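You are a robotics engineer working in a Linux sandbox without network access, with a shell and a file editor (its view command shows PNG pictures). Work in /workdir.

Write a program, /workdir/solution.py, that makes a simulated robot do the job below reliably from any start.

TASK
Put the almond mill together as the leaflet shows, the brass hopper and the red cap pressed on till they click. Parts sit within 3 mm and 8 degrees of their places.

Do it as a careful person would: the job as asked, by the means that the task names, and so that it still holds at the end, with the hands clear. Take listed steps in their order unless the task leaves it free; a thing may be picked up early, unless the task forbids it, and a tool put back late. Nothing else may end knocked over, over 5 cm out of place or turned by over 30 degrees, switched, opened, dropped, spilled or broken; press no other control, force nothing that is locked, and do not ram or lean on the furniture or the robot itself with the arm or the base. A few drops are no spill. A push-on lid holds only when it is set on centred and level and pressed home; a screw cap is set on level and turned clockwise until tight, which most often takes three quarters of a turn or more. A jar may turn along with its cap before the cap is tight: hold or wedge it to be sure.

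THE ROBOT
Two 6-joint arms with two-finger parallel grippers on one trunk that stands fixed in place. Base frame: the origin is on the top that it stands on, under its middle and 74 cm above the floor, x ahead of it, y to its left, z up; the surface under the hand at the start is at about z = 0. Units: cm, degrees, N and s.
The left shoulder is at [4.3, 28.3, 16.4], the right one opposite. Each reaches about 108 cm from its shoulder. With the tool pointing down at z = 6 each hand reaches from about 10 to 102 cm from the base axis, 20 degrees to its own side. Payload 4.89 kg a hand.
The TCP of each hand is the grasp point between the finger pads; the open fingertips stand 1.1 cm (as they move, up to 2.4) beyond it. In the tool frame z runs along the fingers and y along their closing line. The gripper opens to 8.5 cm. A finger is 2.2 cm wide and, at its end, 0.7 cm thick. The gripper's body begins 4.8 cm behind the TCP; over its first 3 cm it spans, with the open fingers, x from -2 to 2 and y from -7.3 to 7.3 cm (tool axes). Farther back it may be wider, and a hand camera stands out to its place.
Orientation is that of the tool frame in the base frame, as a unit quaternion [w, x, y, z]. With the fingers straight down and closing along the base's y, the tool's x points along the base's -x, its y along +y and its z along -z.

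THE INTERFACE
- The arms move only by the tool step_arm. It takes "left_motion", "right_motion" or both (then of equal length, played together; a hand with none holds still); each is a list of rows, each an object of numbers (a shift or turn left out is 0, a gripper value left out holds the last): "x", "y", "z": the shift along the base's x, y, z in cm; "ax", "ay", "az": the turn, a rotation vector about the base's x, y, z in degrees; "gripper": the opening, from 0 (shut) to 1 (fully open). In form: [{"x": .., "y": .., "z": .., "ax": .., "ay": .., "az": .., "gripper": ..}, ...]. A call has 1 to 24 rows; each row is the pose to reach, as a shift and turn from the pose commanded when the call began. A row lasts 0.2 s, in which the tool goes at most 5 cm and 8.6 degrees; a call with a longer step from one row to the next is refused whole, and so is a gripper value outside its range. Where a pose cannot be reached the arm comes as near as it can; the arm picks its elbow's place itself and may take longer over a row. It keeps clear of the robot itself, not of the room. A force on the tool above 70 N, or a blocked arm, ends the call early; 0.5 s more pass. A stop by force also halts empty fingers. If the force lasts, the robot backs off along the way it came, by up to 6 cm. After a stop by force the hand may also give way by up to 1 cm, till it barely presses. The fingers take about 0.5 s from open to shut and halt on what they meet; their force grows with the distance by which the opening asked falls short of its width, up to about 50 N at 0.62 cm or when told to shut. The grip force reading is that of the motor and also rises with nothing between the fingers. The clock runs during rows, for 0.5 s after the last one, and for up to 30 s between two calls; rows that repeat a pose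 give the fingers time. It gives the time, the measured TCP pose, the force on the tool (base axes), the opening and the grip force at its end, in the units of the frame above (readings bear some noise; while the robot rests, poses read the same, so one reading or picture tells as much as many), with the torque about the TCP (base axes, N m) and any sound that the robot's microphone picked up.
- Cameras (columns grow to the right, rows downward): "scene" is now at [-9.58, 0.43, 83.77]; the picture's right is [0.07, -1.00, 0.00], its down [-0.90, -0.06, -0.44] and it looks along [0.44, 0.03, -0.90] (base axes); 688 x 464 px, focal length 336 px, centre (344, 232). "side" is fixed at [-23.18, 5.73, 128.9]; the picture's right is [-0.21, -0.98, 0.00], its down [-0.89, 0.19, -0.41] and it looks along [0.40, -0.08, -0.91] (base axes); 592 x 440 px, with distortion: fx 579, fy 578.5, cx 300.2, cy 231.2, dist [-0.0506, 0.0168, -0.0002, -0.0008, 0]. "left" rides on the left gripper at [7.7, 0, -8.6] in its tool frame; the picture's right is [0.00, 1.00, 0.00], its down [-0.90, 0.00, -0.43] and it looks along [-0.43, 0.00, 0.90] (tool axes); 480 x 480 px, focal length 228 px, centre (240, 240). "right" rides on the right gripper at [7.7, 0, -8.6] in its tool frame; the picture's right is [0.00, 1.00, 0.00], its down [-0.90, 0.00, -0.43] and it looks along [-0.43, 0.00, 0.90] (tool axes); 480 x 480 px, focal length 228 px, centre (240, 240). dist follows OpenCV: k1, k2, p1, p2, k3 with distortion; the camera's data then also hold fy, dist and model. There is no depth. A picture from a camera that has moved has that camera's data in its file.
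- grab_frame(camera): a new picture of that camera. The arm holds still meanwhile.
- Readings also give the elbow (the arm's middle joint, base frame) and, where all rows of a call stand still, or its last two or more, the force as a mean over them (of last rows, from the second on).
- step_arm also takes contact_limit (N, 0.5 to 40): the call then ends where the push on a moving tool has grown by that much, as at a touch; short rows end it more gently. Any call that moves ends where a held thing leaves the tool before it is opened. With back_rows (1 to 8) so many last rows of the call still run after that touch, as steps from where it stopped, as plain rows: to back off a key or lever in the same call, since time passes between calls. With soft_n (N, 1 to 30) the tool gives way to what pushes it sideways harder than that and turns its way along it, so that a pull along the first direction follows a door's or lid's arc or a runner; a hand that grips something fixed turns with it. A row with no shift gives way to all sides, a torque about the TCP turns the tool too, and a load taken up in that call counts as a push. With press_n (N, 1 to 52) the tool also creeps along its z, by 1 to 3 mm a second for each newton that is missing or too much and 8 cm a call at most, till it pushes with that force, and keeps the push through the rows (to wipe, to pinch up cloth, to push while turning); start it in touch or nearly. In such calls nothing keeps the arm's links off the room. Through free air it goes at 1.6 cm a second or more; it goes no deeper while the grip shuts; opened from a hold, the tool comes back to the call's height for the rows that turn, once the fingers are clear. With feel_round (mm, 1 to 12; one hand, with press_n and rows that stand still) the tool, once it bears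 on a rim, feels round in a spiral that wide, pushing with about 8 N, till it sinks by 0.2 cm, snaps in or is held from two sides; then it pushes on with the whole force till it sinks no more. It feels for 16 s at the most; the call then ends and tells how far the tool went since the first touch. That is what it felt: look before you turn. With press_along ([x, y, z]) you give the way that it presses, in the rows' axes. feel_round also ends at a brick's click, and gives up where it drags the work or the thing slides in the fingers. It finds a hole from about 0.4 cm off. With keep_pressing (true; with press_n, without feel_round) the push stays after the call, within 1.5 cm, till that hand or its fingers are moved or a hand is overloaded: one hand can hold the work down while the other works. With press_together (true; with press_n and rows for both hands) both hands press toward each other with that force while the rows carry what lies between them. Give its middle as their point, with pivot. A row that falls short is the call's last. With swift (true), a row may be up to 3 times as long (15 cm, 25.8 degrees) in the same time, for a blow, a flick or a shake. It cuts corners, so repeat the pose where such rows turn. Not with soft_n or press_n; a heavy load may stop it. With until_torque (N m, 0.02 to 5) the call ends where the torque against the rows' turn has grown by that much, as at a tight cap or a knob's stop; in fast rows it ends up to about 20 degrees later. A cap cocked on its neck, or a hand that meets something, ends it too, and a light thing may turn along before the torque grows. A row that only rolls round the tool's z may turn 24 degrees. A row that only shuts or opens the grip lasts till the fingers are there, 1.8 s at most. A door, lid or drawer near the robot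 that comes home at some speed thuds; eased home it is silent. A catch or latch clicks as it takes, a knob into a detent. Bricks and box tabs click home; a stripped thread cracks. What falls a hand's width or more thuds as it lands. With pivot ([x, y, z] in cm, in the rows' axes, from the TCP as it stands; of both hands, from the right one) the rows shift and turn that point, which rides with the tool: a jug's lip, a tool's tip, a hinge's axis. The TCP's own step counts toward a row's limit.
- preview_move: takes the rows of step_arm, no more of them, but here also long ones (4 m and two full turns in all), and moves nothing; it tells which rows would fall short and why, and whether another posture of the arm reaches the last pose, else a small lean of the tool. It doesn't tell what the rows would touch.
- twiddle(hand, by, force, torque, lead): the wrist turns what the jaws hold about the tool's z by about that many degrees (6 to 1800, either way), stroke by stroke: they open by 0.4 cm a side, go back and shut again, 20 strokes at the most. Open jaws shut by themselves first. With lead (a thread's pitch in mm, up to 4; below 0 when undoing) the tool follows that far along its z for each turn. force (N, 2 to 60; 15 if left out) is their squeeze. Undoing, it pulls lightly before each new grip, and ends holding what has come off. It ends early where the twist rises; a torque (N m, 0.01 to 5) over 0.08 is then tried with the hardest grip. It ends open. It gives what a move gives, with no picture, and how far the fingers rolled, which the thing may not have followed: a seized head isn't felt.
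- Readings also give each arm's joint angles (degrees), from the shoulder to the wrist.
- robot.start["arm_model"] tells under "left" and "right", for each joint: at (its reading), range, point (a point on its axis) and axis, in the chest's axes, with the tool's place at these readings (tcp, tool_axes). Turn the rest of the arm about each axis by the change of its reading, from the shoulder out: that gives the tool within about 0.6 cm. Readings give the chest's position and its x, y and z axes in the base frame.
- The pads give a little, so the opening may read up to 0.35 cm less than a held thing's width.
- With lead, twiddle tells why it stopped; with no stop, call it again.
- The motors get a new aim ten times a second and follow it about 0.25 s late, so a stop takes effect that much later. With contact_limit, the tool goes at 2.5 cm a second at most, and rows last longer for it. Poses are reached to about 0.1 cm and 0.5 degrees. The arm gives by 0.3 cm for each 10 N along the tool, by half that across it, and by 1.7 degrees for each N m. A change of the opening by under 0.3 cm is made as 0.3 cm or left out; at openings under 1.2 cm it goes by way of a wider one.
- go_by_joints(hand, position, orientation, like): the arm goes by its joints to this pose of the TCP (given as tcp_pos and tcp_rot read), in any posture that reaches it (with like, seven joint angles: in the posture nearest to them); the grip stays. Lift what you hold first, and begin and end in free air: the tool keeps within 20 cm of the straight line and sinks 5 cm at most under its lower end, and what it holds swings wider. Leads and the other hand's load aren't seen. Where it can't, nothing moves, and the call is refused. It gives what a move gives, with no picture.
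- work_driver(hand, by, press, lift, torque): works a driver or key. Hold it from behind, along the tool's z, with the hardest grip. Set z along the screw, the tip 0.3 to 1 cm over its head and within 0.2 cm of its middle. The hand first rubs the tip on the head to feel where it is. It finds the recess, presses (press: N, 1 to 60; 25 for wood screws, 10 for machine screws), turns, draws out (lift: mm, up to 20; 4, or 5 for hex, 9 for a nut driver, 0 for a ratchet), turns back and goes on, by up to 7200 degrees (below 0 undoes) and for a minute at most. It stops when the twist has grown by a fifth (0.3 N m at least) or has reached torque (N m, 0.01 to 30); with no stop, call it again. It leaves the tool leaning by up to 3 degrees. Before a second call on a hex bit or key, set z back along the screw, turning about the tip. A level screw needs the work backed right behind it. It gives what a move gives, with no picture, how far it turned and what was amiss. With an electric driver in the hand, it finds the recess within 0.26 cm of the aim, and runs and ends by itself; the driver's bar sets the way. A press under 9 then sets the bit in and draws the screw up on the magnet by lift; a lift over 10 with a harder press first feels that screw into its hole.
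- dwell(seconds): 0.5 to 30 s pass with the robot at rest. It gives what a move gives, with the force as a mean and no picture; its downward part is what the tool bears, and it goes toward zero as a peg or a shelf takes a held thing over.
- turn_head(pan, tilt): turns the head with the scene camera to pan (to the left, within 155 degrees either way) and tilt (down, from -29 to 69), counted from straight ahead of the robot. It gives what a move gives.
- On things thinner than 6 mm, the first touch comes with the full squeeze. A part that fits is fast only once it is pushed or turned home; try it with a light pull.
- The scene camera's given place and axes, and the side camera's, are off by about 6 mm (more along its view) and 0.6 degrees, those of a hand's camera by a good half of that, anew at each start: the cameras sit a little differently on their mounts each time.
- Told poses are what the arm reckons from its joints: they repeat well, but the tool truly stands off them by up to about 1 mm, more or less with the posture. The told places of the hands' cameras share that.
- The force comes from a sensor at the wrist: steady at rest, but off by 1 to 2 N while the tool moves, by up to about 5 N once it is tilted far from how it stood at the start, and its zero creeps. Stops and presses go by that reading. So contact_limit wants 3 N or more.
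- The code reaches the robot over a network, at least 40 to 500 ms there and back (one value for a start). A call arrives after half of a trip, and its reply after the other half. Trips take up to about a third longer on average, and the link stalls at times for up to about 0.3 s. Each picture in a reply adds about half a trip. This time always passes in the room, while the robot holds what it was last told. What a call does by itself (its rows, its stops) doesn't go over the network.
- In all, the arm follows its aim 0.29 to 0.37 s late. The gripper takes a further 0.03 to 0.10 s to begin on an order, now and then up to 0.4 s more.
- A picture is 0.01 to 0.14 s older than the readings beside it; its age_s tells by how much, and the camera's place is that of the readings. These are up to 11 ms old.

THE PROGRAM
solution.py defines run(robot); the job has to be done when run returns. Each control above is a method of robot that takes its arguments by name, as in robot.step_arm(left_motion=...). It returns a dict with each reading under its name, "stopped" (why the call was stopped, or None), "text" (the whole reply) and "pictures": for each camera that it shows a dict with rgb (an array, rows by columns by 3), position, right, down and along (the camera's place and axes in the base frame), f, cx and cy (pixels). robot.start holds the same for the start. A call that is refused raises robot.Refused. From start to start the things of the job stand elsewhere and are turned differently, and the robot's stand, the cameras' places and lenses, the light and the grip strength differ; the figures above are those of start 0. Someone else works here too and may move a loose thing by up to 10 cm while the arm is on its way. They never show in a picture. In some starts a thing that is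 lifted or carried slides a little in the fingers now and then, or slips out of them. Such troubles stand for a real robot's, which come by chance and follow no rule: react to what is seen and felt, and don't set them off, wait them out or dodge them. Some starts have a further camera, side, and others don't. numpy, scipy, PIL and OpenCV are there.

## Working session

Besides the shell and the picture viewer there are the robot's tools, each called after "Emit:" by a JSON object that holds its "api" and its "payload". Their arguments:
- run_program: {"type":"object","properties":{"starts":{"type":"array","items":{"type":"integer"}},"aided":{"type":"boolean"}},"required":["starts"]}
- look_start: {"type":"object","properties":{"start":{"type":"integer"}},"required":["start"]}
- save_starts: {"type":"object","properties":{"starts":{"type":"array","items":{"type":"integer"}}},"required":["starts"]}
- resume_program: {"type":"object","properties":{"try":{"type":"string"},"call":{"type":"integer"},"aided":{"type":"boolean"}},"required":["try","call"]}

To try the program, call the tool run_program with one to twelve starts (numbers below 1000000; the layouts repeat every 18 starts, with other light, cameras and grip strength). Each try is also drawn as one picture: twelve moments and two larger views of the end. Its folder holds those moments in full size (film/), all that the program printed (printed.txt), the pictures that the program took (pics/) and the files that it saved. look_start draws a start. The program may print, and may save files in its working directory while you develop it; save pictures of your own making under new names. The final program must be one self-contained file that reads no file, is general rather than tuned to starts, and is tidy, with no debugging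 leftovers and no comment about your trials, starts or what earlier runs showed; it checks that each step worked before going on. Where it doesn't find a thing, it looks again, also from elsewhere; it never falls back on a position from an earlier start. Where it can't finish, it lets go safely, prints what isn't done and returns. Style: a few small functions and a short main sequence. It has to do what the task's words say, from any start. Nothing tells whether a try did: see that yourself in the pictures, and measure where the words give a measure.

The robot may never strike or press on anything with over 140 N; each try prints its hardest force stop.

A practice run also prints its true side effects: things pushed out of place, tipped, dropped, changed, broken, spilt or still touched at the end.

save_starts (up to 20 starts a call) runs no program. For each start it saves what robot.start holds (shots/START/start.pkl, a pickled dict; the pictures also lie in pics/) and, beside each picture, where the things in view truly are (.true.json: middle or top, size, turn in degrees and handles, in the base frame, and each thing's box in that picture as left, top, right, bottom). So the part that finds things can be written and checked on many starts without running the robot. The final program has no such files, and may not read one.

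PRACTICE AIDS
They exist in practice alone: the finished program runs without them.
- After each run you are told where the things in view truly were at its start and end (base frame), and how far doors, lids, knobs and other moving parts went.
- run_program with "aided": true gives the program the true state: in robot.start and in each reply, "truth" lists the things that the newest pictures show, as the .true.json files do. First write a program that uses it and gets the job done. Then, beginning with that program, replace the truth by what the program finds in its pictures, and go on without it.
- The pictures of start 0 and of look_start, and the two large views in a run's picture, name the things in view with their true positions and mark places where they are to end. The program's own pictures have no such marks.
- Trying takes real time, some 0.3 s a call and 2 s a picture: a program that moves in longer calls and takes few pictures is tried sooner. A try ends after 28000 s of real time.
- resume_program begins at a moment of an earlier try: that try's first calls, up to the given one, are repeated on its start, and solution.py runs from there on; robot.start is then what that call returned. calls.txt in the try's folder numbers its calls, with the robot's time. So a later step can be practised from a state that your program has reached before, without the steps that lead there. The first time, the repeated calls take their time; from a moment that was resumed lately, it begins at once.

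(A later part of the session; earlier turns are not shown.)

View /workdir/dev/o.png

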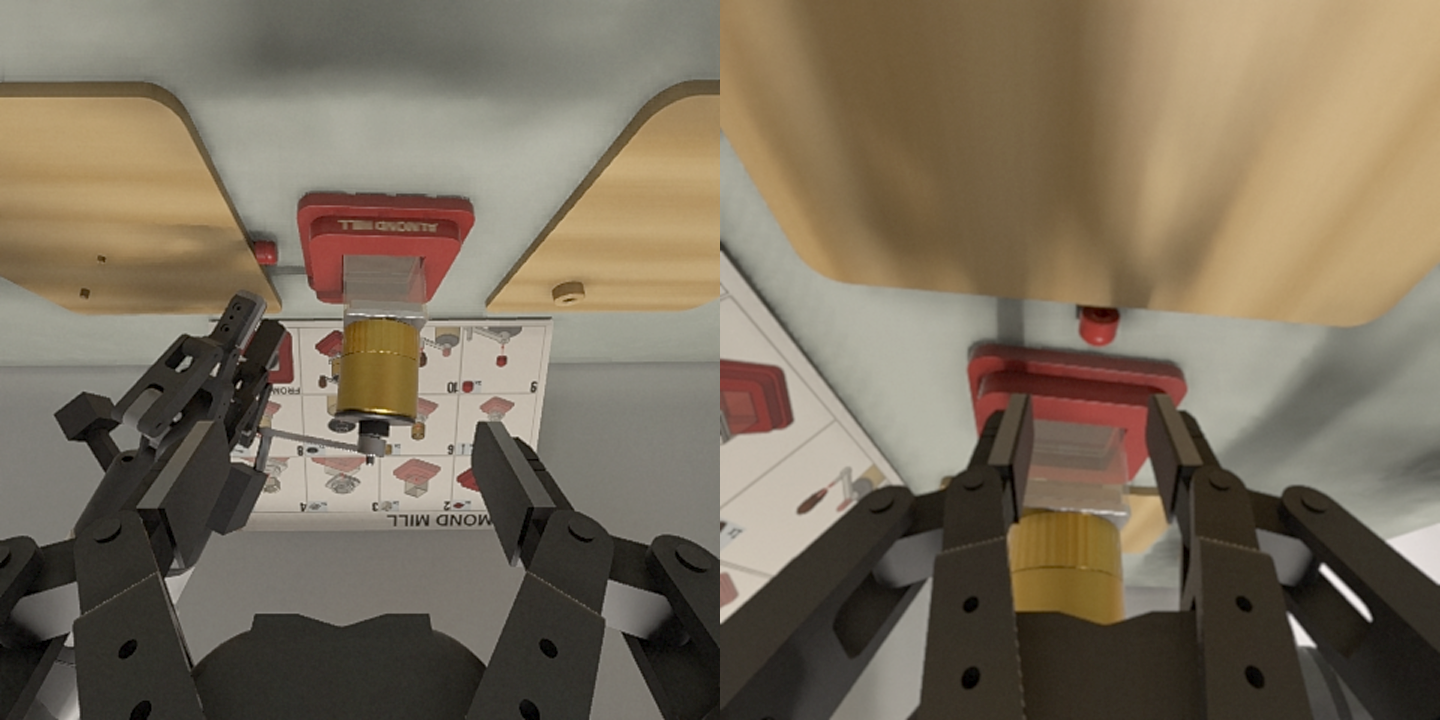

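```bash
cd /workdir; cat build.sh; wc -l src/*; cat src/a_geometry* src/b_models*
```

```text
#!/bin/sh
cd /workdir
if [ "$1" = final ]; then cat src/[a-g]_*.py | grep -v '# DEV' > solution.py
else cat src/[a-g]_*.py dev/logger.py | grep -v '^from [a-g]_.*# DEV' > solution.py; fi
python3 -c "import solution" && wc -l solution.py
  231 src/a_geometry.py
  114 src/b_models.py
  278 src/c_vision.py
  130 src/e_hand.py
  286 src/f_bench.py
  289 src/g_job.py
 1328 total
"""Assemble the almond mill in the leaflet's order.

Every part has a small solid model. Its edges are fitted to the hand cameras' pictures to find the
part on the bench, in the fingers and on the mill. Units: cm, degrees, N. Poses are 4x4 matrices.
"""
import copy
import functools
import itertools
from dataclasses import dataclass

import cv2
import numpy as np
from scipy.linalg import block_diag
from scipy.spatial.transform import Rotation

UP = np.array([0.0, 0.0, 1.0])


# ---------------------------------------------------------------- poses

def shift(x=0.0, y=0.0, z=0.0):
    pose = np.eye(4)
    pose[:3, 3] = x, y, z
    return pose


def turn(x=0.0, y=0.0, z=0.0):
    pose = np.eye(4)
    pose[:3, :3] = cv2.Rodrigues(np.radians(np.array([x, y, z], float)))[0]
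    return pose


def inverse(pose):
    return np.linalg.inv(pose)


def apply(pose, points):
    return np.asarray(points) @ pose[:3, :3].T + pose[:3, 3]


def unit(vectors):
    return vectors / (np.linalg.norm(vectors, axis=-1, keepdims=True) + 1e-12)


def nudged(pose, step):
    """The pose shifted by step[:3] and turned about its own origin by step[3:], in outer axes."""
    result = turn(*step[3:]) @ pose
    result[:3, 3] = pose[:3, 3] + step[:3]
    return result


def step_between(start, end):
    rotation = Rotation.from_matrix(end[:3, :3] @ start[:3, :3].T)
    return np.r_[end[:3, 3] - start[:3, 3], rotation.as_rotvec(degrees=True)]


def raised(pose, height):
    return shift(z=height) @ pose


def distance(a, b):
    return np.linalg.norm(a[:3, 3] - b[:3, 3])


def tilt_of(pose):
    return np.degrees(np.arccos(np.clip(pose[2, 2], -1, 1)))


def tilt_between(a, b):
    return tilt_of(inverse(a) @ b)


def levelled(pose):
    """The pose turned the shortest way until its z points up."""
    return nudged(pose, np.r_[0, 0, 0, unit(np.cross(pose[:3, 2], UP) + [1e-9, 0, 0]) * tilt_of(pose)])


def yaw_of(pose):
    level = levelled(pose)
    return np.degrees(np.arctan2(level[1, 0], level[0, 0]))


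def wrap(angle, period=360):
    return (angle + period / 2) % period - period / 2


# ---------------------------------------------------------------- solid models

def resample(line, spacing):
    """Evenly spaced points of a polyline, with its direction at each."""
    steps = np.diff(line, axis=0)
    run = np.r_[0, np.cumsum(np.linalg.norm(steps, axis=1))]
    count = max(1, round(run[-1] / spacing))
    at = (np.arange(count) + 0.5) * run[-1] / count
    index = np.searchsorted(run, at) - 1
    directions = unit(steps[index])
    return line[index] + directions * (at - run[index])[:, None], directions


class Solid:
    """An upright rectangular core, or a hexagon, grown by the radii of a (z, radius) profile."""
    AZIMUTHS = np.radians(np.arange(2.5, 360, 5))
    NORMALS = np.c_[np.cos(AZIMUTHS), np.sin(AZIMUTHS)]

    def __init__(self, *profile, core=(0, 0), at=(0, 0), hexagon=False, cut=False):
        self.profile = np.array(profile, float)
        self.slopes = unit(np.diff(self.profile, axis=0))
        self.core, self.at, self.hexagon, self.cut = core, at, hexagon, cut

    def depth(self, points):
        """How far the points lie inside; below zero outside."""
        x = np.abs(points[..., 0] - self.at[0]) - self.core[0]
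        y = np.abs(points[..., 1] - self.at[1]) - self.core[1]
        if self.hexagon:
            radius = np.maximum(x, 0.5 * x + 0.866 * y)
        else:
            radius = np.sqrt(np.maximum(x, 0) ** 2 + np.maximum(y, 0) ** 2) + np.minimum(np.maximum(x, y), 0)
        z, (heights, radii) = points[..., 2], self.profile.T
        return np.minimum(np.interp(z, heights, radii) - radius, np.minimum(z - heights[0], heights[-1] - z))

    def ring(self, z, radius):
        if self.hexagon:
            corner = (self.AZIMUTHS // (np.pi / 3) + 0.5) * np.pi / 3
            flat = np.c_[np.cos(corner), np.sin(corner)] * radius / 0.866
        else:
            flat = np.sign(self.NORMALS) * self.core + radius * self.NORMALS
        return np.c_[flat + self.at, np.full(len(flat), z)]

    def creases(self, spacing):
        """Rows of point and direction along the rims."""
        sharp = np.r_[True, (self.slopes[1:] * self.slopes[:-1]).sum(1) < 0.8, True]
        rings = [self.ring(*node) for node in self.profile[sharp]]
        return np.vstack([np.hstack(resample(np.vstack([ring, ring[:1]]), spacing)) for ring in rings])

    def seams(self, spacing):
        """Rows of a point on the side wall and the outward normals of the two facets that meet there."""
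        def normals(slope, aside=0.0):
            angles = self.AZIMUTHS + np.radians(aside)
            return np.c_[np.cos(angles) * slope[0], np.sin(angles) * slope[0], np.full(len(angles), -slope[1])]

        upright = [np.c_[self.ring(*node), normals(slope, -2.5), normals(slope, 2.5)]
                   for node, slope in zip(*resample(self.profile, spacing))]
        level = [np.c_[self.ring(*node), normals(below), normals(above)]
                 for node, below, above in zip(self.profile[1:], self.slopes, self.slopes[1:]) if below @ above >= 0.8]
        return np.vstack(upright + level)


def disc(z0, z1, radius, **options):
    return Solid((z0, radius), (z1, radius), **options)


def block(z0, z1, half_x, half_y, corner=0.01, **options):
    return disc(z0, z1, corner, core=(half_x - corner, half_y - corner), **options)


class Shape:
    """Solids added and cut in turn, with the edges that a camera can see of them."""

    def __init__(self, tint, *solids, period=0, spacing=0.3, clear=False):
        self.solids, self.period, self.clear, self.tint, self.seen = solids, period, clear, tint, {}
        creases = np.vstack([solid.creases(spacing) for solid in solids])
        angles = np.radians(np.arange(15, 360, 30))[:, None, None]
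        around = np.cos(angles) * np.cross(creases[:, 3:], UP) + np.sin(angles) * UP
        self.creases = creases[(self.depth(creases[:, :3] + 0.02 * around) > 0).sum(0) % 6 != 0]
        seams = np.vstack([solid.seams(spacing) for solid in solids if not solid.cut])
        self.seams = seams[np.abs(self.depth(seams[:, :3])) < 0.01].reshape(-1, 3, 3).swapaxes(0, 1)
        self.points = np.vstack([self.creases[:, :3], self.seams[0, ::5]])
        self.low, self.high = self.points.min(0), self.points.max(0)
        self.middle, self.size = (self.low + self.high) / 2, np.linalg.norm(self.high - self.low)
        scatter = np.random.default_rng(0).uniform(self.low, self.high, (30000, 3))
        self.body, self.centre = scatter[self.depth(scatter) > 0.06][:40], scatter[self.depth(scatter) > 0].mean(0)

    def depth(self, points):
        depth = self.solids[0].depth(points)
        for solid in self.solids[1:]:
            depth = np.minimum(depth, -solid.depth(points)) if solid.cut else np.maximum(depth, solid.depth(points))
        return depth

    def toppled(self, pose):
        """The pose turned about the centre of mass as the shape would topple on a flat top."""
        pose, leans = pose @ shift(*self.centre), np.pad(Solid.NORMALS, [(1, 0), (0, 1)])
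        for step in np.radians([4] * 24 + [1] * 6 + [0.2] * 6):
            ups = unit(UP + step * leans)
            up = ups[(ups @ pose[:3, :3] @ (self.points - self.centre).T).min(1).argmax()]
            pose = nudged(pose, np.r_[0, 0, 0, np.degrees(np.cross(up, UP))])
        return pose @ shift(*-self.centre)

    def hides(self, points, eye):
        """Which of the points this shape hides from the eye (all in the shape's frame)."""
        hidden = np.zeros(len(points), bool)
        rays = unit(eye - points)
        nearest = ((self.middle - points) * rays).sum(1)
        near = np.linalg.norm(points + rays * nearest[:, None] - self.middle, axis=1) < self.size / 2
        if near.any() and not self.clear:
            run = np.maximum(nearest[near] + np.linspace(-0.5, 0.5, 48)[:, None] * self.size, 0.1)
            hidden[near] = self.depth(points[near] + run[..., None] * rays[near]).max(0) > 0.012
        return hidden

    def edges(self, eye):
        """Points and directions of the rims and outlines seen from the eye."""
        points, one, other = self.seams
        outline = ((eye - points) * one).sum(1) * ((eye - points) * other).sum(1) < 0
        edges = np.vstack([self.creases, np.c_[points[outline], unit(np.cross(one[outline], other[outline]))]])
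        edges = edges[~self.hides(edges[:, :3], eye)]
        return edges[:, :3], edges[:, 3:]

    def sketches(self, eyes):
        """A few of the edges for each eye, as rows of point and direction."""
        keys = list(map(tuple, np.round(unit(eyes - self.middle) * 4).tolist()))
        for key in set(keys) - set(self.seen):
            edges = np.hstack(self.edges(self.middle + unit(np.array(key)) * (20 + self.size)))
            self.seen[key] = edges[np.linspace(0, len(edges) - 1, 80).astype(int)]
        return np.array([self.seen[key] for key in keys])


class Group:
    """Shapes at fixed poses to each other, fitted as one."""
    clear = False

    def __init__(self, members):
        self.members = members

    def edges(self, eye):
        found = []
        for shape, pose in self.members:
            points, directions = shape.edges(apply(inverse(pose), eye))
            found.append(np.c_[apply(pose, points), directions @ pose[:3, :3].T])
        edges = np.vstack(found)
        for shape, pose in self.members:
            edges = edges[~shape.hides(apply(inverse(pose), edges[:, :3]), apply(inverse(pose), eye))]
        return edges[:, :3], edges[:, 3:]
from a_geometry import *  # DEV


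# Tints are ranges of log(red / green), log(green / blue) and log(green), measured against the grey gripper.
ANY = (-9, -9, -9), (9, 9, 9)
RED = (0.45, -0.3, -9), (9, 0.3, 9)
WOOD = (0.12, 0.2, 0.5), (0.28, 0.48, 9)
BRASS = (0.1, 0.52, -9), (0.9, 9, 9)
BROWN = (0.24, 0.04, -9), (0.52, 0.45, 1.1)
STEEL = (-0.015, -0.15, 0.2), (0.13, 0.15, 9)
BLACK = (-0.04, -0.15, -9), (0.1, 0.0, 1.5)
PAPER = (-0.01, -0.05, 0.9), (0.1, 0.13, 9)

FOOT = Shape(RED, block(0, 1.1, 6, 6, 1.5), block(1.1, 2.7, 5.25, 5.25, 1.4), block(1.2, 2.7, 3, 3, cut=True),
             period=90, spacing=0.6)
CUP = Shape(ANY, block(0, 5.5, 2.9, 2.9, 0.3), block(0.35, 5.5, 2.6, 2.6, cut=True), period=90, clear=True)
HOUSING = Shape(STEEL, block(0, 0.8, 2.5, 2.5, 0.3), block(0.8, 1.3, 2.9, 2.9, 0.5), disc(1.3, 2.5, 2.49),
                disc(1.3, 2.5, 1.93, hexagon=True, cut=True), disc(0, 1.3, 1.7, cut=True),
                block(0, 1.3, 1.8, 0.3), disc(0, 1.3, 0.92), disc(0, 1.3, 0.58, cut=True), period=180)
RING = Shape(STEEL, disc(0, 2.2, 1.85, hexagon=True), disc(0, 2.2, 1.38, cut=True), period=60, spacing=0.2)
SPINDLE = Shape(ANY, disc(0, 8.8, 0.5), Solid((1.2, 1.23), (3.2, 0.73)), block(8.8, 10, 0.35, 0.35),
                disc(10, 10.8, 0.3), period=90, spacing=0.2)
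HOPPER = Shape(BRASS, disc(0, 6.2, 2.85), disc(0, 2.3, 2.6, cut=True),
               Solid((2.3, 1.45), (3.8, 2.6), (6.2, 2.6), cut=True))
LID = Shape(BLACK, disc(0, 0.6, 2.5), Solid((0.6, 2.85), (0.9, 2.85), (1.15, 1.09)), disc(1.15, 2, 1.09),
            disc(0, 0.6, 2.2, cut=True), disc(0.6, 2, 0.58, cut=True), spacing=0.25)
CRANK = Shape(STEEL, disc(0, 1.2, 1), block(0.7, 1.1, 3.6, 0.6, at=(3.6, 0)), disc(0.7, 1.1, 0.9, at=(7.2, 0)),
              disc(1.1, 3.6, 0.38, at=(7.2, 0)), block(0, 1.2, 0.42, 0.42, cut=True), period=360, spacing=0.25)
CAP = Shape(RED, Solid((0, 0.88), (1.25, 0.88), (1.5, 0.7)), disc(0, 1, 0.37, cut=True), spacing=0.12)
GRIP = Shape(BROWN, Solid((0, 0.8), (1.4, 1.25), (2.6, 1.3), (3.1, 1.18), (3.35, 0.93), (3.52, 0.55), (3.6, 0.01)),
             disc(0, 2.6, 0.47, cut=True), spacing=0.1)
PARTS_BOARD = Shape(WOOD, block(0, 1, 12, 11.5, 1.5), disc(1, 2.4, 1.1, at=(6, -5.5)),
                    disc(1.2, 2.4, 0.65, at=(6, -5.5), cut=True), period=360, spacing=1)
CRANK_BOARD = Shape(WOOD, block(0, 1, 12, 11.5, 1.5), block(1, 1.7, 1.25, 0.6, at=(-6, -4)),
                    disc(1, 1.9, 0.25, at=(0, -0.5)), disc(1, 1.9, 0.35, at=(5.5, -6)), period=360, spacing=1)
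LEAFLET = Shape(PAPER, block(-0.3, 0, 15.2, 21), period=180, spacing=1.5)
BOARDS = PARTS_BOARD, CRANK_BOARD


@dataclass(eq=False)
class Handle:
    """A place at which the fingers can close on a part: along the pose's x, turned in steps about its z."""
    pose: np.ndarray
    width: float
    bites: tuple  # how far the fingertips may reach past the place, best first
    step: int = 15


def by_ends(length):
    return Handle(shift(z=length / 2) @ turn(y=90), length, (0.6, 0.2), 180)


@dataclass(eq=False)
class Part:
    name: str
    shape: Shape
    base: Shape  # what it sits on
    seat: np.ndarray  # its pose on the base
    key: int  # the step of the turns at which it fits there
    entry: float  # the height above the seat at which it can first snag
    guided: float  # the height from which it slides home by itself
    handles: list  # the first serves to put it on, the others only to move it or turn it over
    pusher: float = None  # the opening at which the fingertips press it home, if it has to click


PARTS = [
    Part("catch cup", CUP, FOOT, shift(z=1.2), 90, 1.5, 0.7,
         [Handle(shift(z=4.5), 5.8, (1.5, 0.8), 90), Handle(shift(z=2.75), 5.8, (0.8, 0, -0.8), 90)]),
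    Part("burr housing", HOUSING, CUP, shift(z=4.7), 90, 0.8, 0.3,
         [Handle(shift(z=1.95), 4.98, (0.45, 0.1)), Handle(shift(z=1.05), 5.8, (0.9, 0.4, 0), 90), by_ends(2.5)]),
    Part("ring burr", RING, HOUSING, shift(z=1.3), 60, 1.2, 0.4,
         [Handle(shift(z=1.8), 3.7, (0.42, 0.1), 60), Handle(shift(z=1.1) @ turn(z=30), 4.27, (0.8, 0.3), 60),
          by_ends(2.2)]),
    Part("burr spindle", SPINDLE, HOUSING, shift(z=0.1), 15, 3.4, 0.6,
         [Handle(shift(z=7.2), 1.0, (1.5, 0.3, -0.1)), Handle(shift(z=4.8), 1.0, (0.6, 0.3))]),
    Part("hopper", HOPPER, HOUSING, shift(z=1.3), 15, 1.2, 0.5,
         [Handle(shift(z=5.1), 5.7, (1.5, 0.8)), Handle(shift(z=3.1), 5.7, (0.8, 0, -0.8)), by_ends(6.2)], 4.6),
    Part("hopper lid", LID, HOPPER, shift(z=5.6), 15, 4.0, 0.3,
         [Handle(shift(z=1.6), 2.18, (0.36, 0.1)), Handle(shift(z=0.75), 5.7, (0.6, 0.2)), by_ends(2)]),
    Part("mill crank", CRANK, SPINDLE, shift(z=8.8), 90, 2.0, 0.25,
         [Handle(shift(z=0.7), 2.0, (0.45, 0.15)), Handle(shift(7.2, 0, 2.7), 0.76, (0.6, 0.25, -0.1))]),
    Part("spindle cap", CAP, SPINDLE, shift(z=10.15), 15, 0.7, 0.35,
         [Handle(shift(z=0.75), 1.76, (0.45, 0.2, -0.1)), by_ends(1.5)], 0),
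    Part("wooden grip", GRIP, CRANK, shift(7.2, 0, 1.1), 15, 2.5, 1.2,
         [Handle(shift(z=2.2), 2.58, (0.9, 0.4, 0)), by_ends(3.6)]),
]


def tip_reach(width):
    """How far the fingertips stand beyond the TCP at this opening."""
    return np.sqrt(5.75 ** 2 - (width / 2 - 0.55) ** 2) - 3.3


def gripper_blocks(width):
    """The gripper as convex blocks in the tool frame, each as its 2 x 2 x 2 corners."""
    y, tip = width / 2, tip_reach(width)
    sections = [((tip, 1.1, y, y + 0.75), (tip - 1.2, 1.1, y, y + 1.35)),
                ((tip - 1.2, 1.1, y, y + 1.35), (tip - 3.8, 1.1, y, y + 1.5)),
                ((tip - 3.8, 1.4, y, y + 1.7), (tip - 5.3, 1.4, y, y + 3.2)),
                ((tip - 3.9, 1.95, y + 0.2, y + 1.5), (-7.5, 1.95, 0.6, 2.4)),
                ((tip - 5.3, 1.4, y + 1.7, y + 3.2), (-9, 1.4, 4.2, 6.3 + width / 12)),
                ((-6.2, 2, 0, 3.5), (-9, 3.75, 0, 4.2))]
    return np.array([[[[(x, side * across, z) for x in (-half, half)] for across in span] for z, half, *span in pair]
                     for pair in sections for side in (1, -1)])


@functools.cache
def gripper_balls(width):
    """Balls that cover the gripper, its wrist and its camera, as centres in the tool frame and radii."""
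    weights = [np.linspace([1, 0], [0, 1], count) for count in (4, 3, 5)]
    points = np.einsum("ai,bj,ck,nijkd->nabcd", *weights, gripper_blocks(width), optimize=True).reshape(-1, 3)
    margins = np.clip(0.1 * (tip_reach(width) - 3.5 - points[:, 2]), 0, 0.5)
    return (np.vstack([points, (0, 0, -11), (0, 0, -15), (0, 0, -20), (8, 0, -9.6), (5, 0, -12)]),
            np.r_[margins, 4.6, 5, 5, 2.8, 2.8])
```

```bash
cd /workdir; cat src/c_vision* src/e_hand*
```

```text
from b_models import *  # DEV


# ---------------------------------------------------------------- pictures

PADDING = 121


def camera_pose(picture):
    return np.vstack([np.c_[picture["right"], picture["down"], picture["along"], picture["position"]], [0, 0, 0, 1]])


def sample(image, pixels):
    pixels = pixels.astype(np.float32)
    return cv2.remap(image, pixels[..., 0], pixels[..., 1], cv2.INTER_CUBIC)


def slid_means(maps, layers, pixels, slides):
    """The mean of the padded maps over each row of pixels, for each slide of the whole row."""
    first, span = slides.min(0), np.ptp(slides, axis=0) + 1
    windows = np.lib.stride_tricks.sliding_window_view(maps, span[::-1], axis=(1, 2))
    corners = np.rint(pixels + first + PADDING).astype(int).clip(0, np.array(windows.shape[2:0:-1]) - 1)
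    sums = np.array([windows[layer, row[:, 1], row[:, 0]].sum(0, dtype=np.int16)
                     for layer, row in zip(np.broadcast_to(layers, pixels.shape[:2]), corners)])
    return sums[:, slides[:, 1] - first[1], slides[:, 0] - first[0]] / pixels.shape[1]


class View:
    """A picture with its camera's pose, its colour gradients and the mask of what the gripper leaves free."""
    BINS = 12

    def __init__(self, picture, hand):
        rgb = np.ascontiguousarray(picture["rgb"])
        self.rgb = rgb  # DEV
        self.focal, self.centre = picture["f"], np.array([picture["cx"], picture["cy"]]) - 0.5
        self.tool = camera_pose(picture) @ inverse(hand.told_mount)
        self.place(hand.mount)
        self.free, self.maps = np.pad(np.ones(np.subtract(rgb.shape[:2], 12), np.uint8), 6), {}
        for corners in gripper_blocks(hand.width):
            self.blot(self.free, apply(self.tool, corners.reshape(-1, 3)))
        lab = cv2.cvtColor(rgb.astype(np.float32) / 255, cv2.COLOR_RGB2Lab) * np.float32([1, 1.4, 1.4])
        lab = cv2.GaussianBlur(lab, (0, 0), 0.6)
        self.gx, self.gy = (cv2.Sobel(lab, -1, *order, scale=0.125) for order in ((1, 0), (0, 1)))
        self.noise = 0.05 + 2 * float(np.median((self.gx ** 2 + self.gy ** 2)[::3, ::3].sum(2)))
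        red, green, blue = cv2.split(np.log(cv2.GaussianBlur(rgb, (0, 0), 1) + np.float32(3)))
        tints = np.dstack([red - green, green - blue, green])
        self.tints = tints - np.median(tints[self.free == 0], 0)

    def place(self, mount):
        self.mount, self.to_camera, self.eye = mount, inverse(self.tool @ mount), (self.tool @ mount)[:3, 3]

    def in_tool_frame(self):
        view = copy.copy(self)
        view.tool = np.eye(4)
        view.place(self.mount)
        return view

    def past(self, shape, hold):
        """The same view with the held shape masked out."""
        view = copy.copy(self)
        view.free, view.maps = self.free.copy(), {}
        view.blot(view.free, apply(self.tool @ hold, shape.points))
        return view

    def project(self, points):
        local = apply(self.to_camera, points)
        return local[..., :2] / np.maximum(local[..., 2:], 0.3) * self.focal + self.centre

    def project_edges(self, points, directions):
        pixels = self.project(points)
        return pixels, unit(self.project(points + 0.05 * directions) - pixels)[..., ::-1] * [-1, 1]

    def bins(self, normals):
        return np.rint(np.arctan2(normals[..., 1], normals[..., 0]) * self.BINS / np.pi).astype(int) % self.BINS

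    def cells(self, points):
        columns, rows = np.rint(self.project(points)).astype(int).T
        return rows.clip(0, self.free.shape[0] - 1), columns.clip(0, self.free.shape[1] - 1)

    def blot(self, mask, points):
        outline = cv2.convexHull(np.rint(self.project(points)).astype(np.int32))
        cv2.polylines(cv2.fillConvexPoly(mask, outline, 0), [outline], True, 0, 4)

    def tinted(self, shape):
        return cv2.inRange(self.tints, *np.float64(shape.tint)) // 255

    def sees(self, points, others=()):
        seen = self.free[self.cells(points)] > 0
        for shape, pose in others:
            local = inverse(pose)
            seen &= ~shape.hides(apply(local, points), apply(local, self.eye))
        return seen

    def edges_of(self, shape, pose, others=()):
        points, directions = shape.edges(apply(inverse(pose), self.eye))
        seen = np.flatnonzero(self.sees(apply(pose, points), others))
        apart = np.unique(self.project(apply(pose, points[seen])) // 1.5 @ [1, 1000], return_index=True)[1]
        return points[seen[apart]], directions[seen[apart]]

    def edge_maps(self, tolerance):
        """For each edge direction, how much more such an edge shows near each pixel than in its surroundings."""
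        if tolerance not in self.maps:
            rows, columns = np.mgrid[-3:4, -3:4]
            strength, layers = (self.gx ** 2 + self.gy ** 2).sum(2), []
            spread = cv2.getStructuringElement(cv2.MORPH_ELLIPSE, (2 * tolerance + 1,) * 2)
            for angle in np.arange(self.BINS) * np.pi / self.BINS:
                cos, sin = float(np.cos(angle)), float(np.sin(angle))
                line = np.exp(-4 * (columns * cos + rows * sin) ** 2 - (rows ** 2 + columns ** 2) / 6)
                across = (cv2.filter2D(self.gx * cos + self.gy * sin, -1, line / line.sum()) ** 2).sum(2)
                purity = across / (cv2.filter2D(strength, -1, line / line.sum()) + 1e-6)
                quality = cv2.dilate(across / (across + self.noise) * purity ** 4 * self.free, spread)
                layers.append(cv2.GaussianBlur(quality, (0, 0), 0.7 * tolerance) - 0.8 * cv2.blur(quality, (41, 41)))
            self.maps[tolerance] = (np.array(layers) * 100).astype(np.int8)
        return self.maps[tolerance]

    def clues(self, shape, tolerance, others):
        """The edge maps and the map of the shape's tint, less what the other bodies account for."""
        maps, unexplained = self.edge_maps(tolerance).copy(), self.free.astype(np.int8)
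        for other, pose in others:
            if other in BOARDS:
                points, directions = apply(pose, other.creases[:, :3]), other.creases[:, 3:] @ pose[:3, :3].T
                ends = np.stack([self.project(points + run * directions) for run in (-0.5, 0.5)], 1).astype(np.int32)
                bins = self.bins(self.project_edges(points, directions)[1])
                for index, layer in enumerate(maps):
                    cv2.polylines(layer, list(ends[np.abs(wrap(bins - index, self.BINS)) <= 1]), False, 0, 7)
            else:
                self.blot(unexplained, apply(pose, other.points))
        return [np.pad(layers * unexplained, [(0,), (PADDING,), (PADDING,)]) for layers in (maps, self.tinted(shape)[None])]

    def rate(self, shape, poses, offsets, clues):
        """How well the clues show the shape at each of the poses, shifted by each of the small offsets."""
        rotations, origins = poses[:, :3, :3].swapaxes(1, 2), poses[:, None, :3, 3]
        sketches = shape.sketches(np.einsum("nij,nj->ni", rotations, self.eye - origins[:, 0]))
        pixels, normals = self.project_edges(sketches[..., :3] @ rotations + origins, sketches[..., 3:] @ rotations)
        middle = apply(poses[0], shape.middle)
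        slides = np.rint(self.project(middle + offsets) - self.project(middle)).astype(int).clip(-60, 60)
        return (slid_means(clues[0], self.bins(normals), pixels, slides) / 100
                + 0.3 * slid_means(clues[1], 0, self.project(shape.body @ rotations + origins), slides))

    def match(self, pose, edges, reach):
        """For each edge point: its normal, where along it the picture has an edge, and how good that is."""
        pixels, normals = self.project_edges(apply(pose, edges[0]), edges[1] @ pose[:3, :3].T)
        offsets = np.arange(-2 * reach - 0.5, 2 * reach + 0.6, 0.5)
        along = pixels[:, None] + offsets[:, None] * normals[:, None]
        gx, gy = sample(self.gx, along), sample(self.gy, along)
        across = ((gx * normals[:, :1, None] + gy * normals[:, 1:, None]) ** 2).sum(2)
        quality = across / (across + self.noise) * (across / ((gx ** 2 + gy ** 2).sum(2) + 1e-9)) ** 3
        before, here, after = across[:, :-2], across[:, 1:-1], across[:, 2:]
        peak = (here > before) & (here >= after)
        exact = offsets[1:-1] + peak * 0.25 * (after - before) / np.maximum(2 * here - before - after, 1e-9)
        quality = quality[:, 1:-1] * peak * np.exp(-0.5 * (exact / reach) ** 2)
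        best = np.arange(len(pixels)), (quality * here ** 0.1).argmax(1)
        return normals, exact[best], quality[best]

    def equations(self, pose, edges, reach, pivot):
        """Weighted normal equations for a shift, and a turn about the pivot, that lay the edges on the picture's."""
        if not len(edges[0]):
            return np.zeros((6, 6)), np.zeros(6)
        normals, misses, quality = self.match(pose, edges, reach)
        points = apply(pose, edges[0])
        pixels = self.project(points)
        slope = np.stack([((self.project(points + 0.01 * axis) - pixels) * normals).sum(1) / 0.01
                          for axis in np.eye(3)], 1)
        rows = np.c_[slope, np.radians(np.cross(points - pivot, slope))]
        return (rows.T * quality) @ rows, (rows.T * quality) @ misses


# ---------------------------------------------------------------- fitting models to pictures

def qualities(shape, pose, views, others=()):
    """How well the pictures bear out each visible edge point of the shape, from 0 to 1."""
    found = [np.zeros(6)]
    for view in views:
        edges = view.edges_of(shape, pose, others)
        if len(edges[0]):
            found.append(view.match(pose, edges, 1.0)[2])
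    return np.concatenate(found)


def support(shape, pose, views, others=()):
    return qualities(shape, pose, views, others).mean()


def evidence(shape, pose, views, others=()):
    return (qualities(shape, pose, views, others) - (0.1 if shape.clear else 0.3)).sum()


def shows(shape, pose, views, others=(), rigour=1.0):
    """Whether the pictures show the shape's edges and tint at this pose."""
    body = apply(pose, shape.body)
    tints = np.concatenate([[0]] + [view.tinted(shape)[view.cells(body[view.sees(body, others)])] for view in views])
    needed = 0.24 if shape.clear else 0.4 if shape.tint is ANY or tints.mean() > 0.3 else 0.6
    return support(shape, pose, views, others) > rigour * needed


def stiffness(*slack):
    """The weight of a prior pose that may be off by these shifts and turns."""
    return np.diag(4 / np.square(slack, dtype=float))


LOOSE = stiffness(1, 1, 1, 20, 20, 20)
LEVEL = stiffness(1, 1, 0.1, 0.1, 0.1, 10)
STANDING = stiffness(1, 1, 0.02, 0.1, 0.1, 10)
SEATED = stiffness(0.1, 0.1, 0.02, 0.5, 0.5, 4)


def fit(shape, start, views, others=(), prior=LOOSE, reaches=(4, 2.5, 1.5, 1)):
    """The pose near the start at which the shape's edges lie best on those of the pictures."""
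    pose = start
    for reach in reaches:
        edges = [view.edges_of(shape, pose, others) for view in views]
        for _ in range(4):
            terms = [view.equations(pose, seen, reach, pose[:3, 3]) for view, seen in zip(views, edges)]
            matrices, sides = zip(*terms, (prior, prior @ step_between(pose, start)))
            pose = nudged(pose, 1.3 * np.linalg.solve(sum(matrices), sum(sides)))
    return pose


def best_fit(shape, starts, views, others=(), prior=LOOSE):
    fits = [fit(shape, start, views, others, prior) for start in starts]
    return max(fits, key=lambda pose: evidence(shape, pose, views, others))


def orientations(shape, tilts, grain=100):
    """Orientations that cover the range of tilts, the finer the larger the shape is."""
    step, found = min(20.0, grain / shape.size), []
    for tilt in np.linspace(*tilts, round((tilts[1] - tilts[0]) / step) + 1):
        for azimuth in np.linspace(0, 360, int(360 * np.sin(np.radians(tilt)) / step) + 1, endpoint=False):
            lean = turn(z=azimuth) @ turn(x=tilt) @ turn(z=-azimuth)
            found += [lean @ turn(z=yaw) for yaw in np.linspace(0, shape.period, int(shape.period / step) + 1, False)]
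    return np.array(found)


def search(shape, views, others, rotations, spots, radius=3.0, tolerance=1, heights=(0, 0.5, 1)):
    """Rough poses of the shape within the radius of the spots and its lowest point at the heights, best first."""
    poses = rotations @ shift(*-shape.middle)
    poses[:, 2, 3] = -(poses[:, 2, :3] @ shape.points.T).min(1) + heights[0]
    grid = np.arange(-radius, radius + 0.1, 0.25)
    offsets = np.array(list(itertools.product(grid, grid, np.subtract(heights, heights[0]))))
    clues = {view: view.clues(shape, tolerance, others) for view in views}

    def best_at(spot, count, stride=1):
        here = shift(*spot) @ poses[::stride]
        middle = apply(here[0], shape.middle)
        seeing = [view for view in views if view.sees(middle + offsets[::37]).mean() > 0.7]
        seeing = sorted(seeing, key=lambda view: np.linalg.norm(view.eye - middle))[:4]
        ratings = sum((view.rate(shape, here, offsets, clues[view]) for view in seeing), np.zeros((1, 1)))
        return [(-ratings[index].max() / (len(seeing) + 0.3), shift(*offsets[ratings[index].argmax()]) @ here[index])
                for index in np.argsort(-ratings.max(1))[:count]]

    if len(spots) > 16:
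        spots = sorted(spots, key=lambda spot: best_at(spot, 1, int(len(poses) ** 0.55) | 1)[0][0])[:16]
    found = [rated for spot in spots for rated in best_at(spot, max(2, 6 // len(spots)))]
    return [pose for _, pose in sorted(found, key=lambda rated: rated[0])]


def calibrate(hand, views, landmarks):
    """Find together how the hand's camera sits on its mount and where the flat-lying landmarks are."""
    size, flat = 6 + 6 * len(landmarks), stiffness(3, 3, 0.02, 0.05, 0.05, 5)
    starts, priors = [hand.told_mount, *landmarks.values()], [stiffness(*[0.5] * 6)] + [flat] * len(landmarks)
    poses = [hand.mount] + starts[1:]
    for reach in (8, 6, 4, 2.5, 1.5, 1, 1):
        edges = [(view, index, view.edges_of(shape, poses[index]))
                 for view in views for index, shape in enumerate(landmarks, 1)]
        for _ in range(3):
            matrix = block_diag(*priors)
            side = matrix @ np.concatenate([step_between(*pair) for pair in zip(poses, starts)])
            for view, index, seen in edges:
                link = np.eye(6, size, 6 * index)
                link[:3, 6 * index + 3:][:, :3] = np.radians(np.cross(np.eye(3), view.eye - poses[index][:3, 3])).T
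                link[:, :6] = -np.kron(np.eye(2), view.tool[:3, :3])
                terms = view.equations(poses[index], seen, reach, view.eye)
                matrix, side = matrix + link.T @ terms[0] @ link, side + link.T @ terms[1]
            poses = [nudged(*pair) for pair in zip(poses, np.linalg.solve(matrix, side).reshape(-1, 6))]
            for view in views:
                view.place(poses[0])
    hand.mount = poses[0]
    return dict(zip(landmarks, poses[1:]))
from c_vision import *  # DEV


# ---------------------------------------------------------------- hands

FINGERS_DOWN = turn(y=180)
OPEN = 8.5
UPPER_ARM, FOREARM, WRIST_LENGTH = 42.5, 39.2, 24.2


class Trouble(Exception):
    """A step did not work as planned."""


class Slipped(Trouble):
    """The held part left the fingers."""


def tool_pose(position, yaw=0.0, pitch=0.0):
    return shift(*position) @ turn(z=yaw) @ turn(y=pitch) @ FINGERS_DOWN


def tool_path(start, end, fractions):
    """Tool poses on the straight way from start to end; the wrist never turns through its far side."""
    first, last = (np.r_[pose[:3, 3], step_between(levelled(pose), pose)[3:], yaw_of(pose)]
                   for pose in (start @ FINGERS_DOWN, end @ FINGERS_DOWN))
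    blends = [first + (last - first) * fraction for fraction in fractions]
    return [shift(*blend[:3]) @ turn(*blend[3:6]) @ turn(z=blend[6]) @ FINGERS_DOWN for blend in blends]


def tool_steps(start, end, stride, swing):
    """The way from start to end in steps of at most stride (cm) and swing (degrees)."""
    probes = tool_path(start, end, np.linspace(0, 1, 5))
    angle = 4 * max(np.linalg.norm(step_between(a, b)[3:]) for a, b in zip(probes, probes[1:]))
    count = int(max(distance(start, end) / stride, angle / swing)) + 1
    return tool_path(start, end, np.arange(1, count + 1) / count)


class Hand:
    """One arm with its gripper and camera, the part that it holds and that part's pose in the tool frame."""

    def __init__(self, robot, side):
        self.robot, self.side, self.sign, self.heard = robot, side, 1 if side == "left" else -1, ""
        self.read(robot.start)
        self.aim, self.part, self.hold = self.pose, None, None
        self.mount = self.told_mount = inverse(self.pose) @ camera_pose(robot.start["pictures"][side])
        self.base = np.array(robot.start["arm_model"][side]["point"][0])
        self.rest = tool_pose([38, 40 * self.sign, 33])

    def read(self, reply):
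        self.pose = shift(*reply[f"{self.side}_tcp_pos"])
        self.pose[:3, :3] = Rotation.from_quat(np.roll(reply[f"{self.side}_tcp_rot"], -1)).as_matrix()
        self.width, self.stopped = reply[f"{self.side}_grip_width"], reply["stopped"] or ""
        self.force = np.array(reply[f"{self.side}_wrist_force"])  # DEV
        self.heard += reply.get("heard") or ""

    def rows(self, poses, opening=None):
        grip = {} if opening is None else {"gripper": float(np.clip(opening / OPEN, 0, 1))}
        rows = [dict(zip(("x", "y", "z", "ax", "ay", "az"), step_between(self.aim, pose).tolist()), **grip)
                for pose in poses]
        return {f"{self.side}_motion": rows}

    def play(self, poses, opening=None, **options):
        """Go through the poses. True if nothing stopped the arm."""
        for first in range(0, len(poses), 24):
            batch, start = poses[first:first + 24], self.aim
            try:
                self.read(self.robot.step_arm(**self.rows(batch, opening), **options))
            except self.robot.Refused as refusal:
                raise Trouble(f"a move was refused: {refusal}") from refusal
            self.aim = batch[-1]
            astray = np.abs(step_between(self.aim, self.pose) / [1, 1, 1, 4, 4, 4]).max() > 0.7
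            if "row's line" in self.stopped and distance(start, self.aim) > 0.05:
                way, gone = step_between(start, self.aim)[:3], step_between(start, self.pose)[:3]
                self.aim = tool_path(start, self.aim, [gone @ way / (way @ way)])[0]
            elif self.stopped or astray or "press_n" in options:
                self.aim = self.pose
            if self.part and (self.width < 0.25 or "left the tool" in self.stopped):
                self.part = None
                raise Slipped("it slipped out of the fingers")
            if self.stopped or astray:
                return False
        return True

    def move(self, goal, opening=None, stride=3.5):
        """Go to the goal through free air, easing in at the end."""
        steps = [self.aim] + tool_steps(self.aim, goal, stride, 8)
        if not self.play(steps[1:-1] + tool_path(steps[-2], goal, [0.75, 1, 1]), opening):
            raise Trouble(f"the {self.side} arm fell short of its goal")

    def feel(self, goal, limit=3.5, stride=0.12):
        """Go slowly toward the goal until something is touched. True if the goal was reached."""
        return self.play(tool_steps(self.aim, goal, stride, 3), contact_limit=limit)

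    def grip(self, opening):
        self.play([self.aim], opening)

    def view(self):
        return View(self.robot.grab_frame(camera=self.side)["pictures"][self.side], self)

    def strain(self, tool):
        """How awkward the tool's orientation is for this arm; infinite if it is out of the question."""
        tilt, yaw = tilt_of(tool @ FINGERS_DOWN), -self.sign * yaw_of(tool @ FINGERS_DOWN)
        return tilt / 40 + abs(yaw - 10) / 100 if tilt < 57 and -105 < yaw < 135 else np.inf

    def reaches(self, *goals):
        poses = tool_steps(self.aim, goals[0], 200, 70) + list(goals[1:])
        try:
            return "short" not in self.robot.preview_move(**self.rows(poses))["text"]
        except self.robot.Refused:
            return False

    def cramp(self, tool):
        """The shift that would take the wrist far enough from the arm's own base; zero if it is."""
        wrist = apply(tool, [0, 0, -WRIST_LENGTH]) - self.base
        return unit(wrist * [1, 1, 0]) * max(0, 30.2 - 0.22 * wrist[2] - np.hypot(*wrist[:2]))

    def balls(self, tool, width):
        """Centres and radii of balls that cover the gripper and the arm's joints at this tool pose."""
        wrist, shoulder = apply(tool, [0, 0, -WRIST_LENGTH]), self.base + 16.4 * UP
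        x, y, _ = wrist - shoulder
        heading = np.arctan2(y, x) + self.sign * np.arcsin(13.3 / max(np.hypot(x, y), 13.3))
        across = np.array([-np.sin(heading), np.cos(heading), 0])
        knuckle = wrist + 10 * unit(np.cross(across, tool[:3, 2]))
        line = knuckle + 13.3 * self.sign * across - shoulder
        along = (line @ line + UPPER_ARM ** 2 - FOREARM ** 2) / (2 * np.linalg.norm(line))
        elbow = along * unit(line) + np.sqrt(max(UPPER_ARM ** 2 - along ** 2, 0)) * np.cross(unit(line), across)
        centres, radii = gripper_balls(round(width, 1))
        return (np.vstack([apply(tool, centres), wrist, knuckle, shoulder + line, shoulder + elbow]),
                np.r_[radii, 7, 7, 6.5, 6.5])
```

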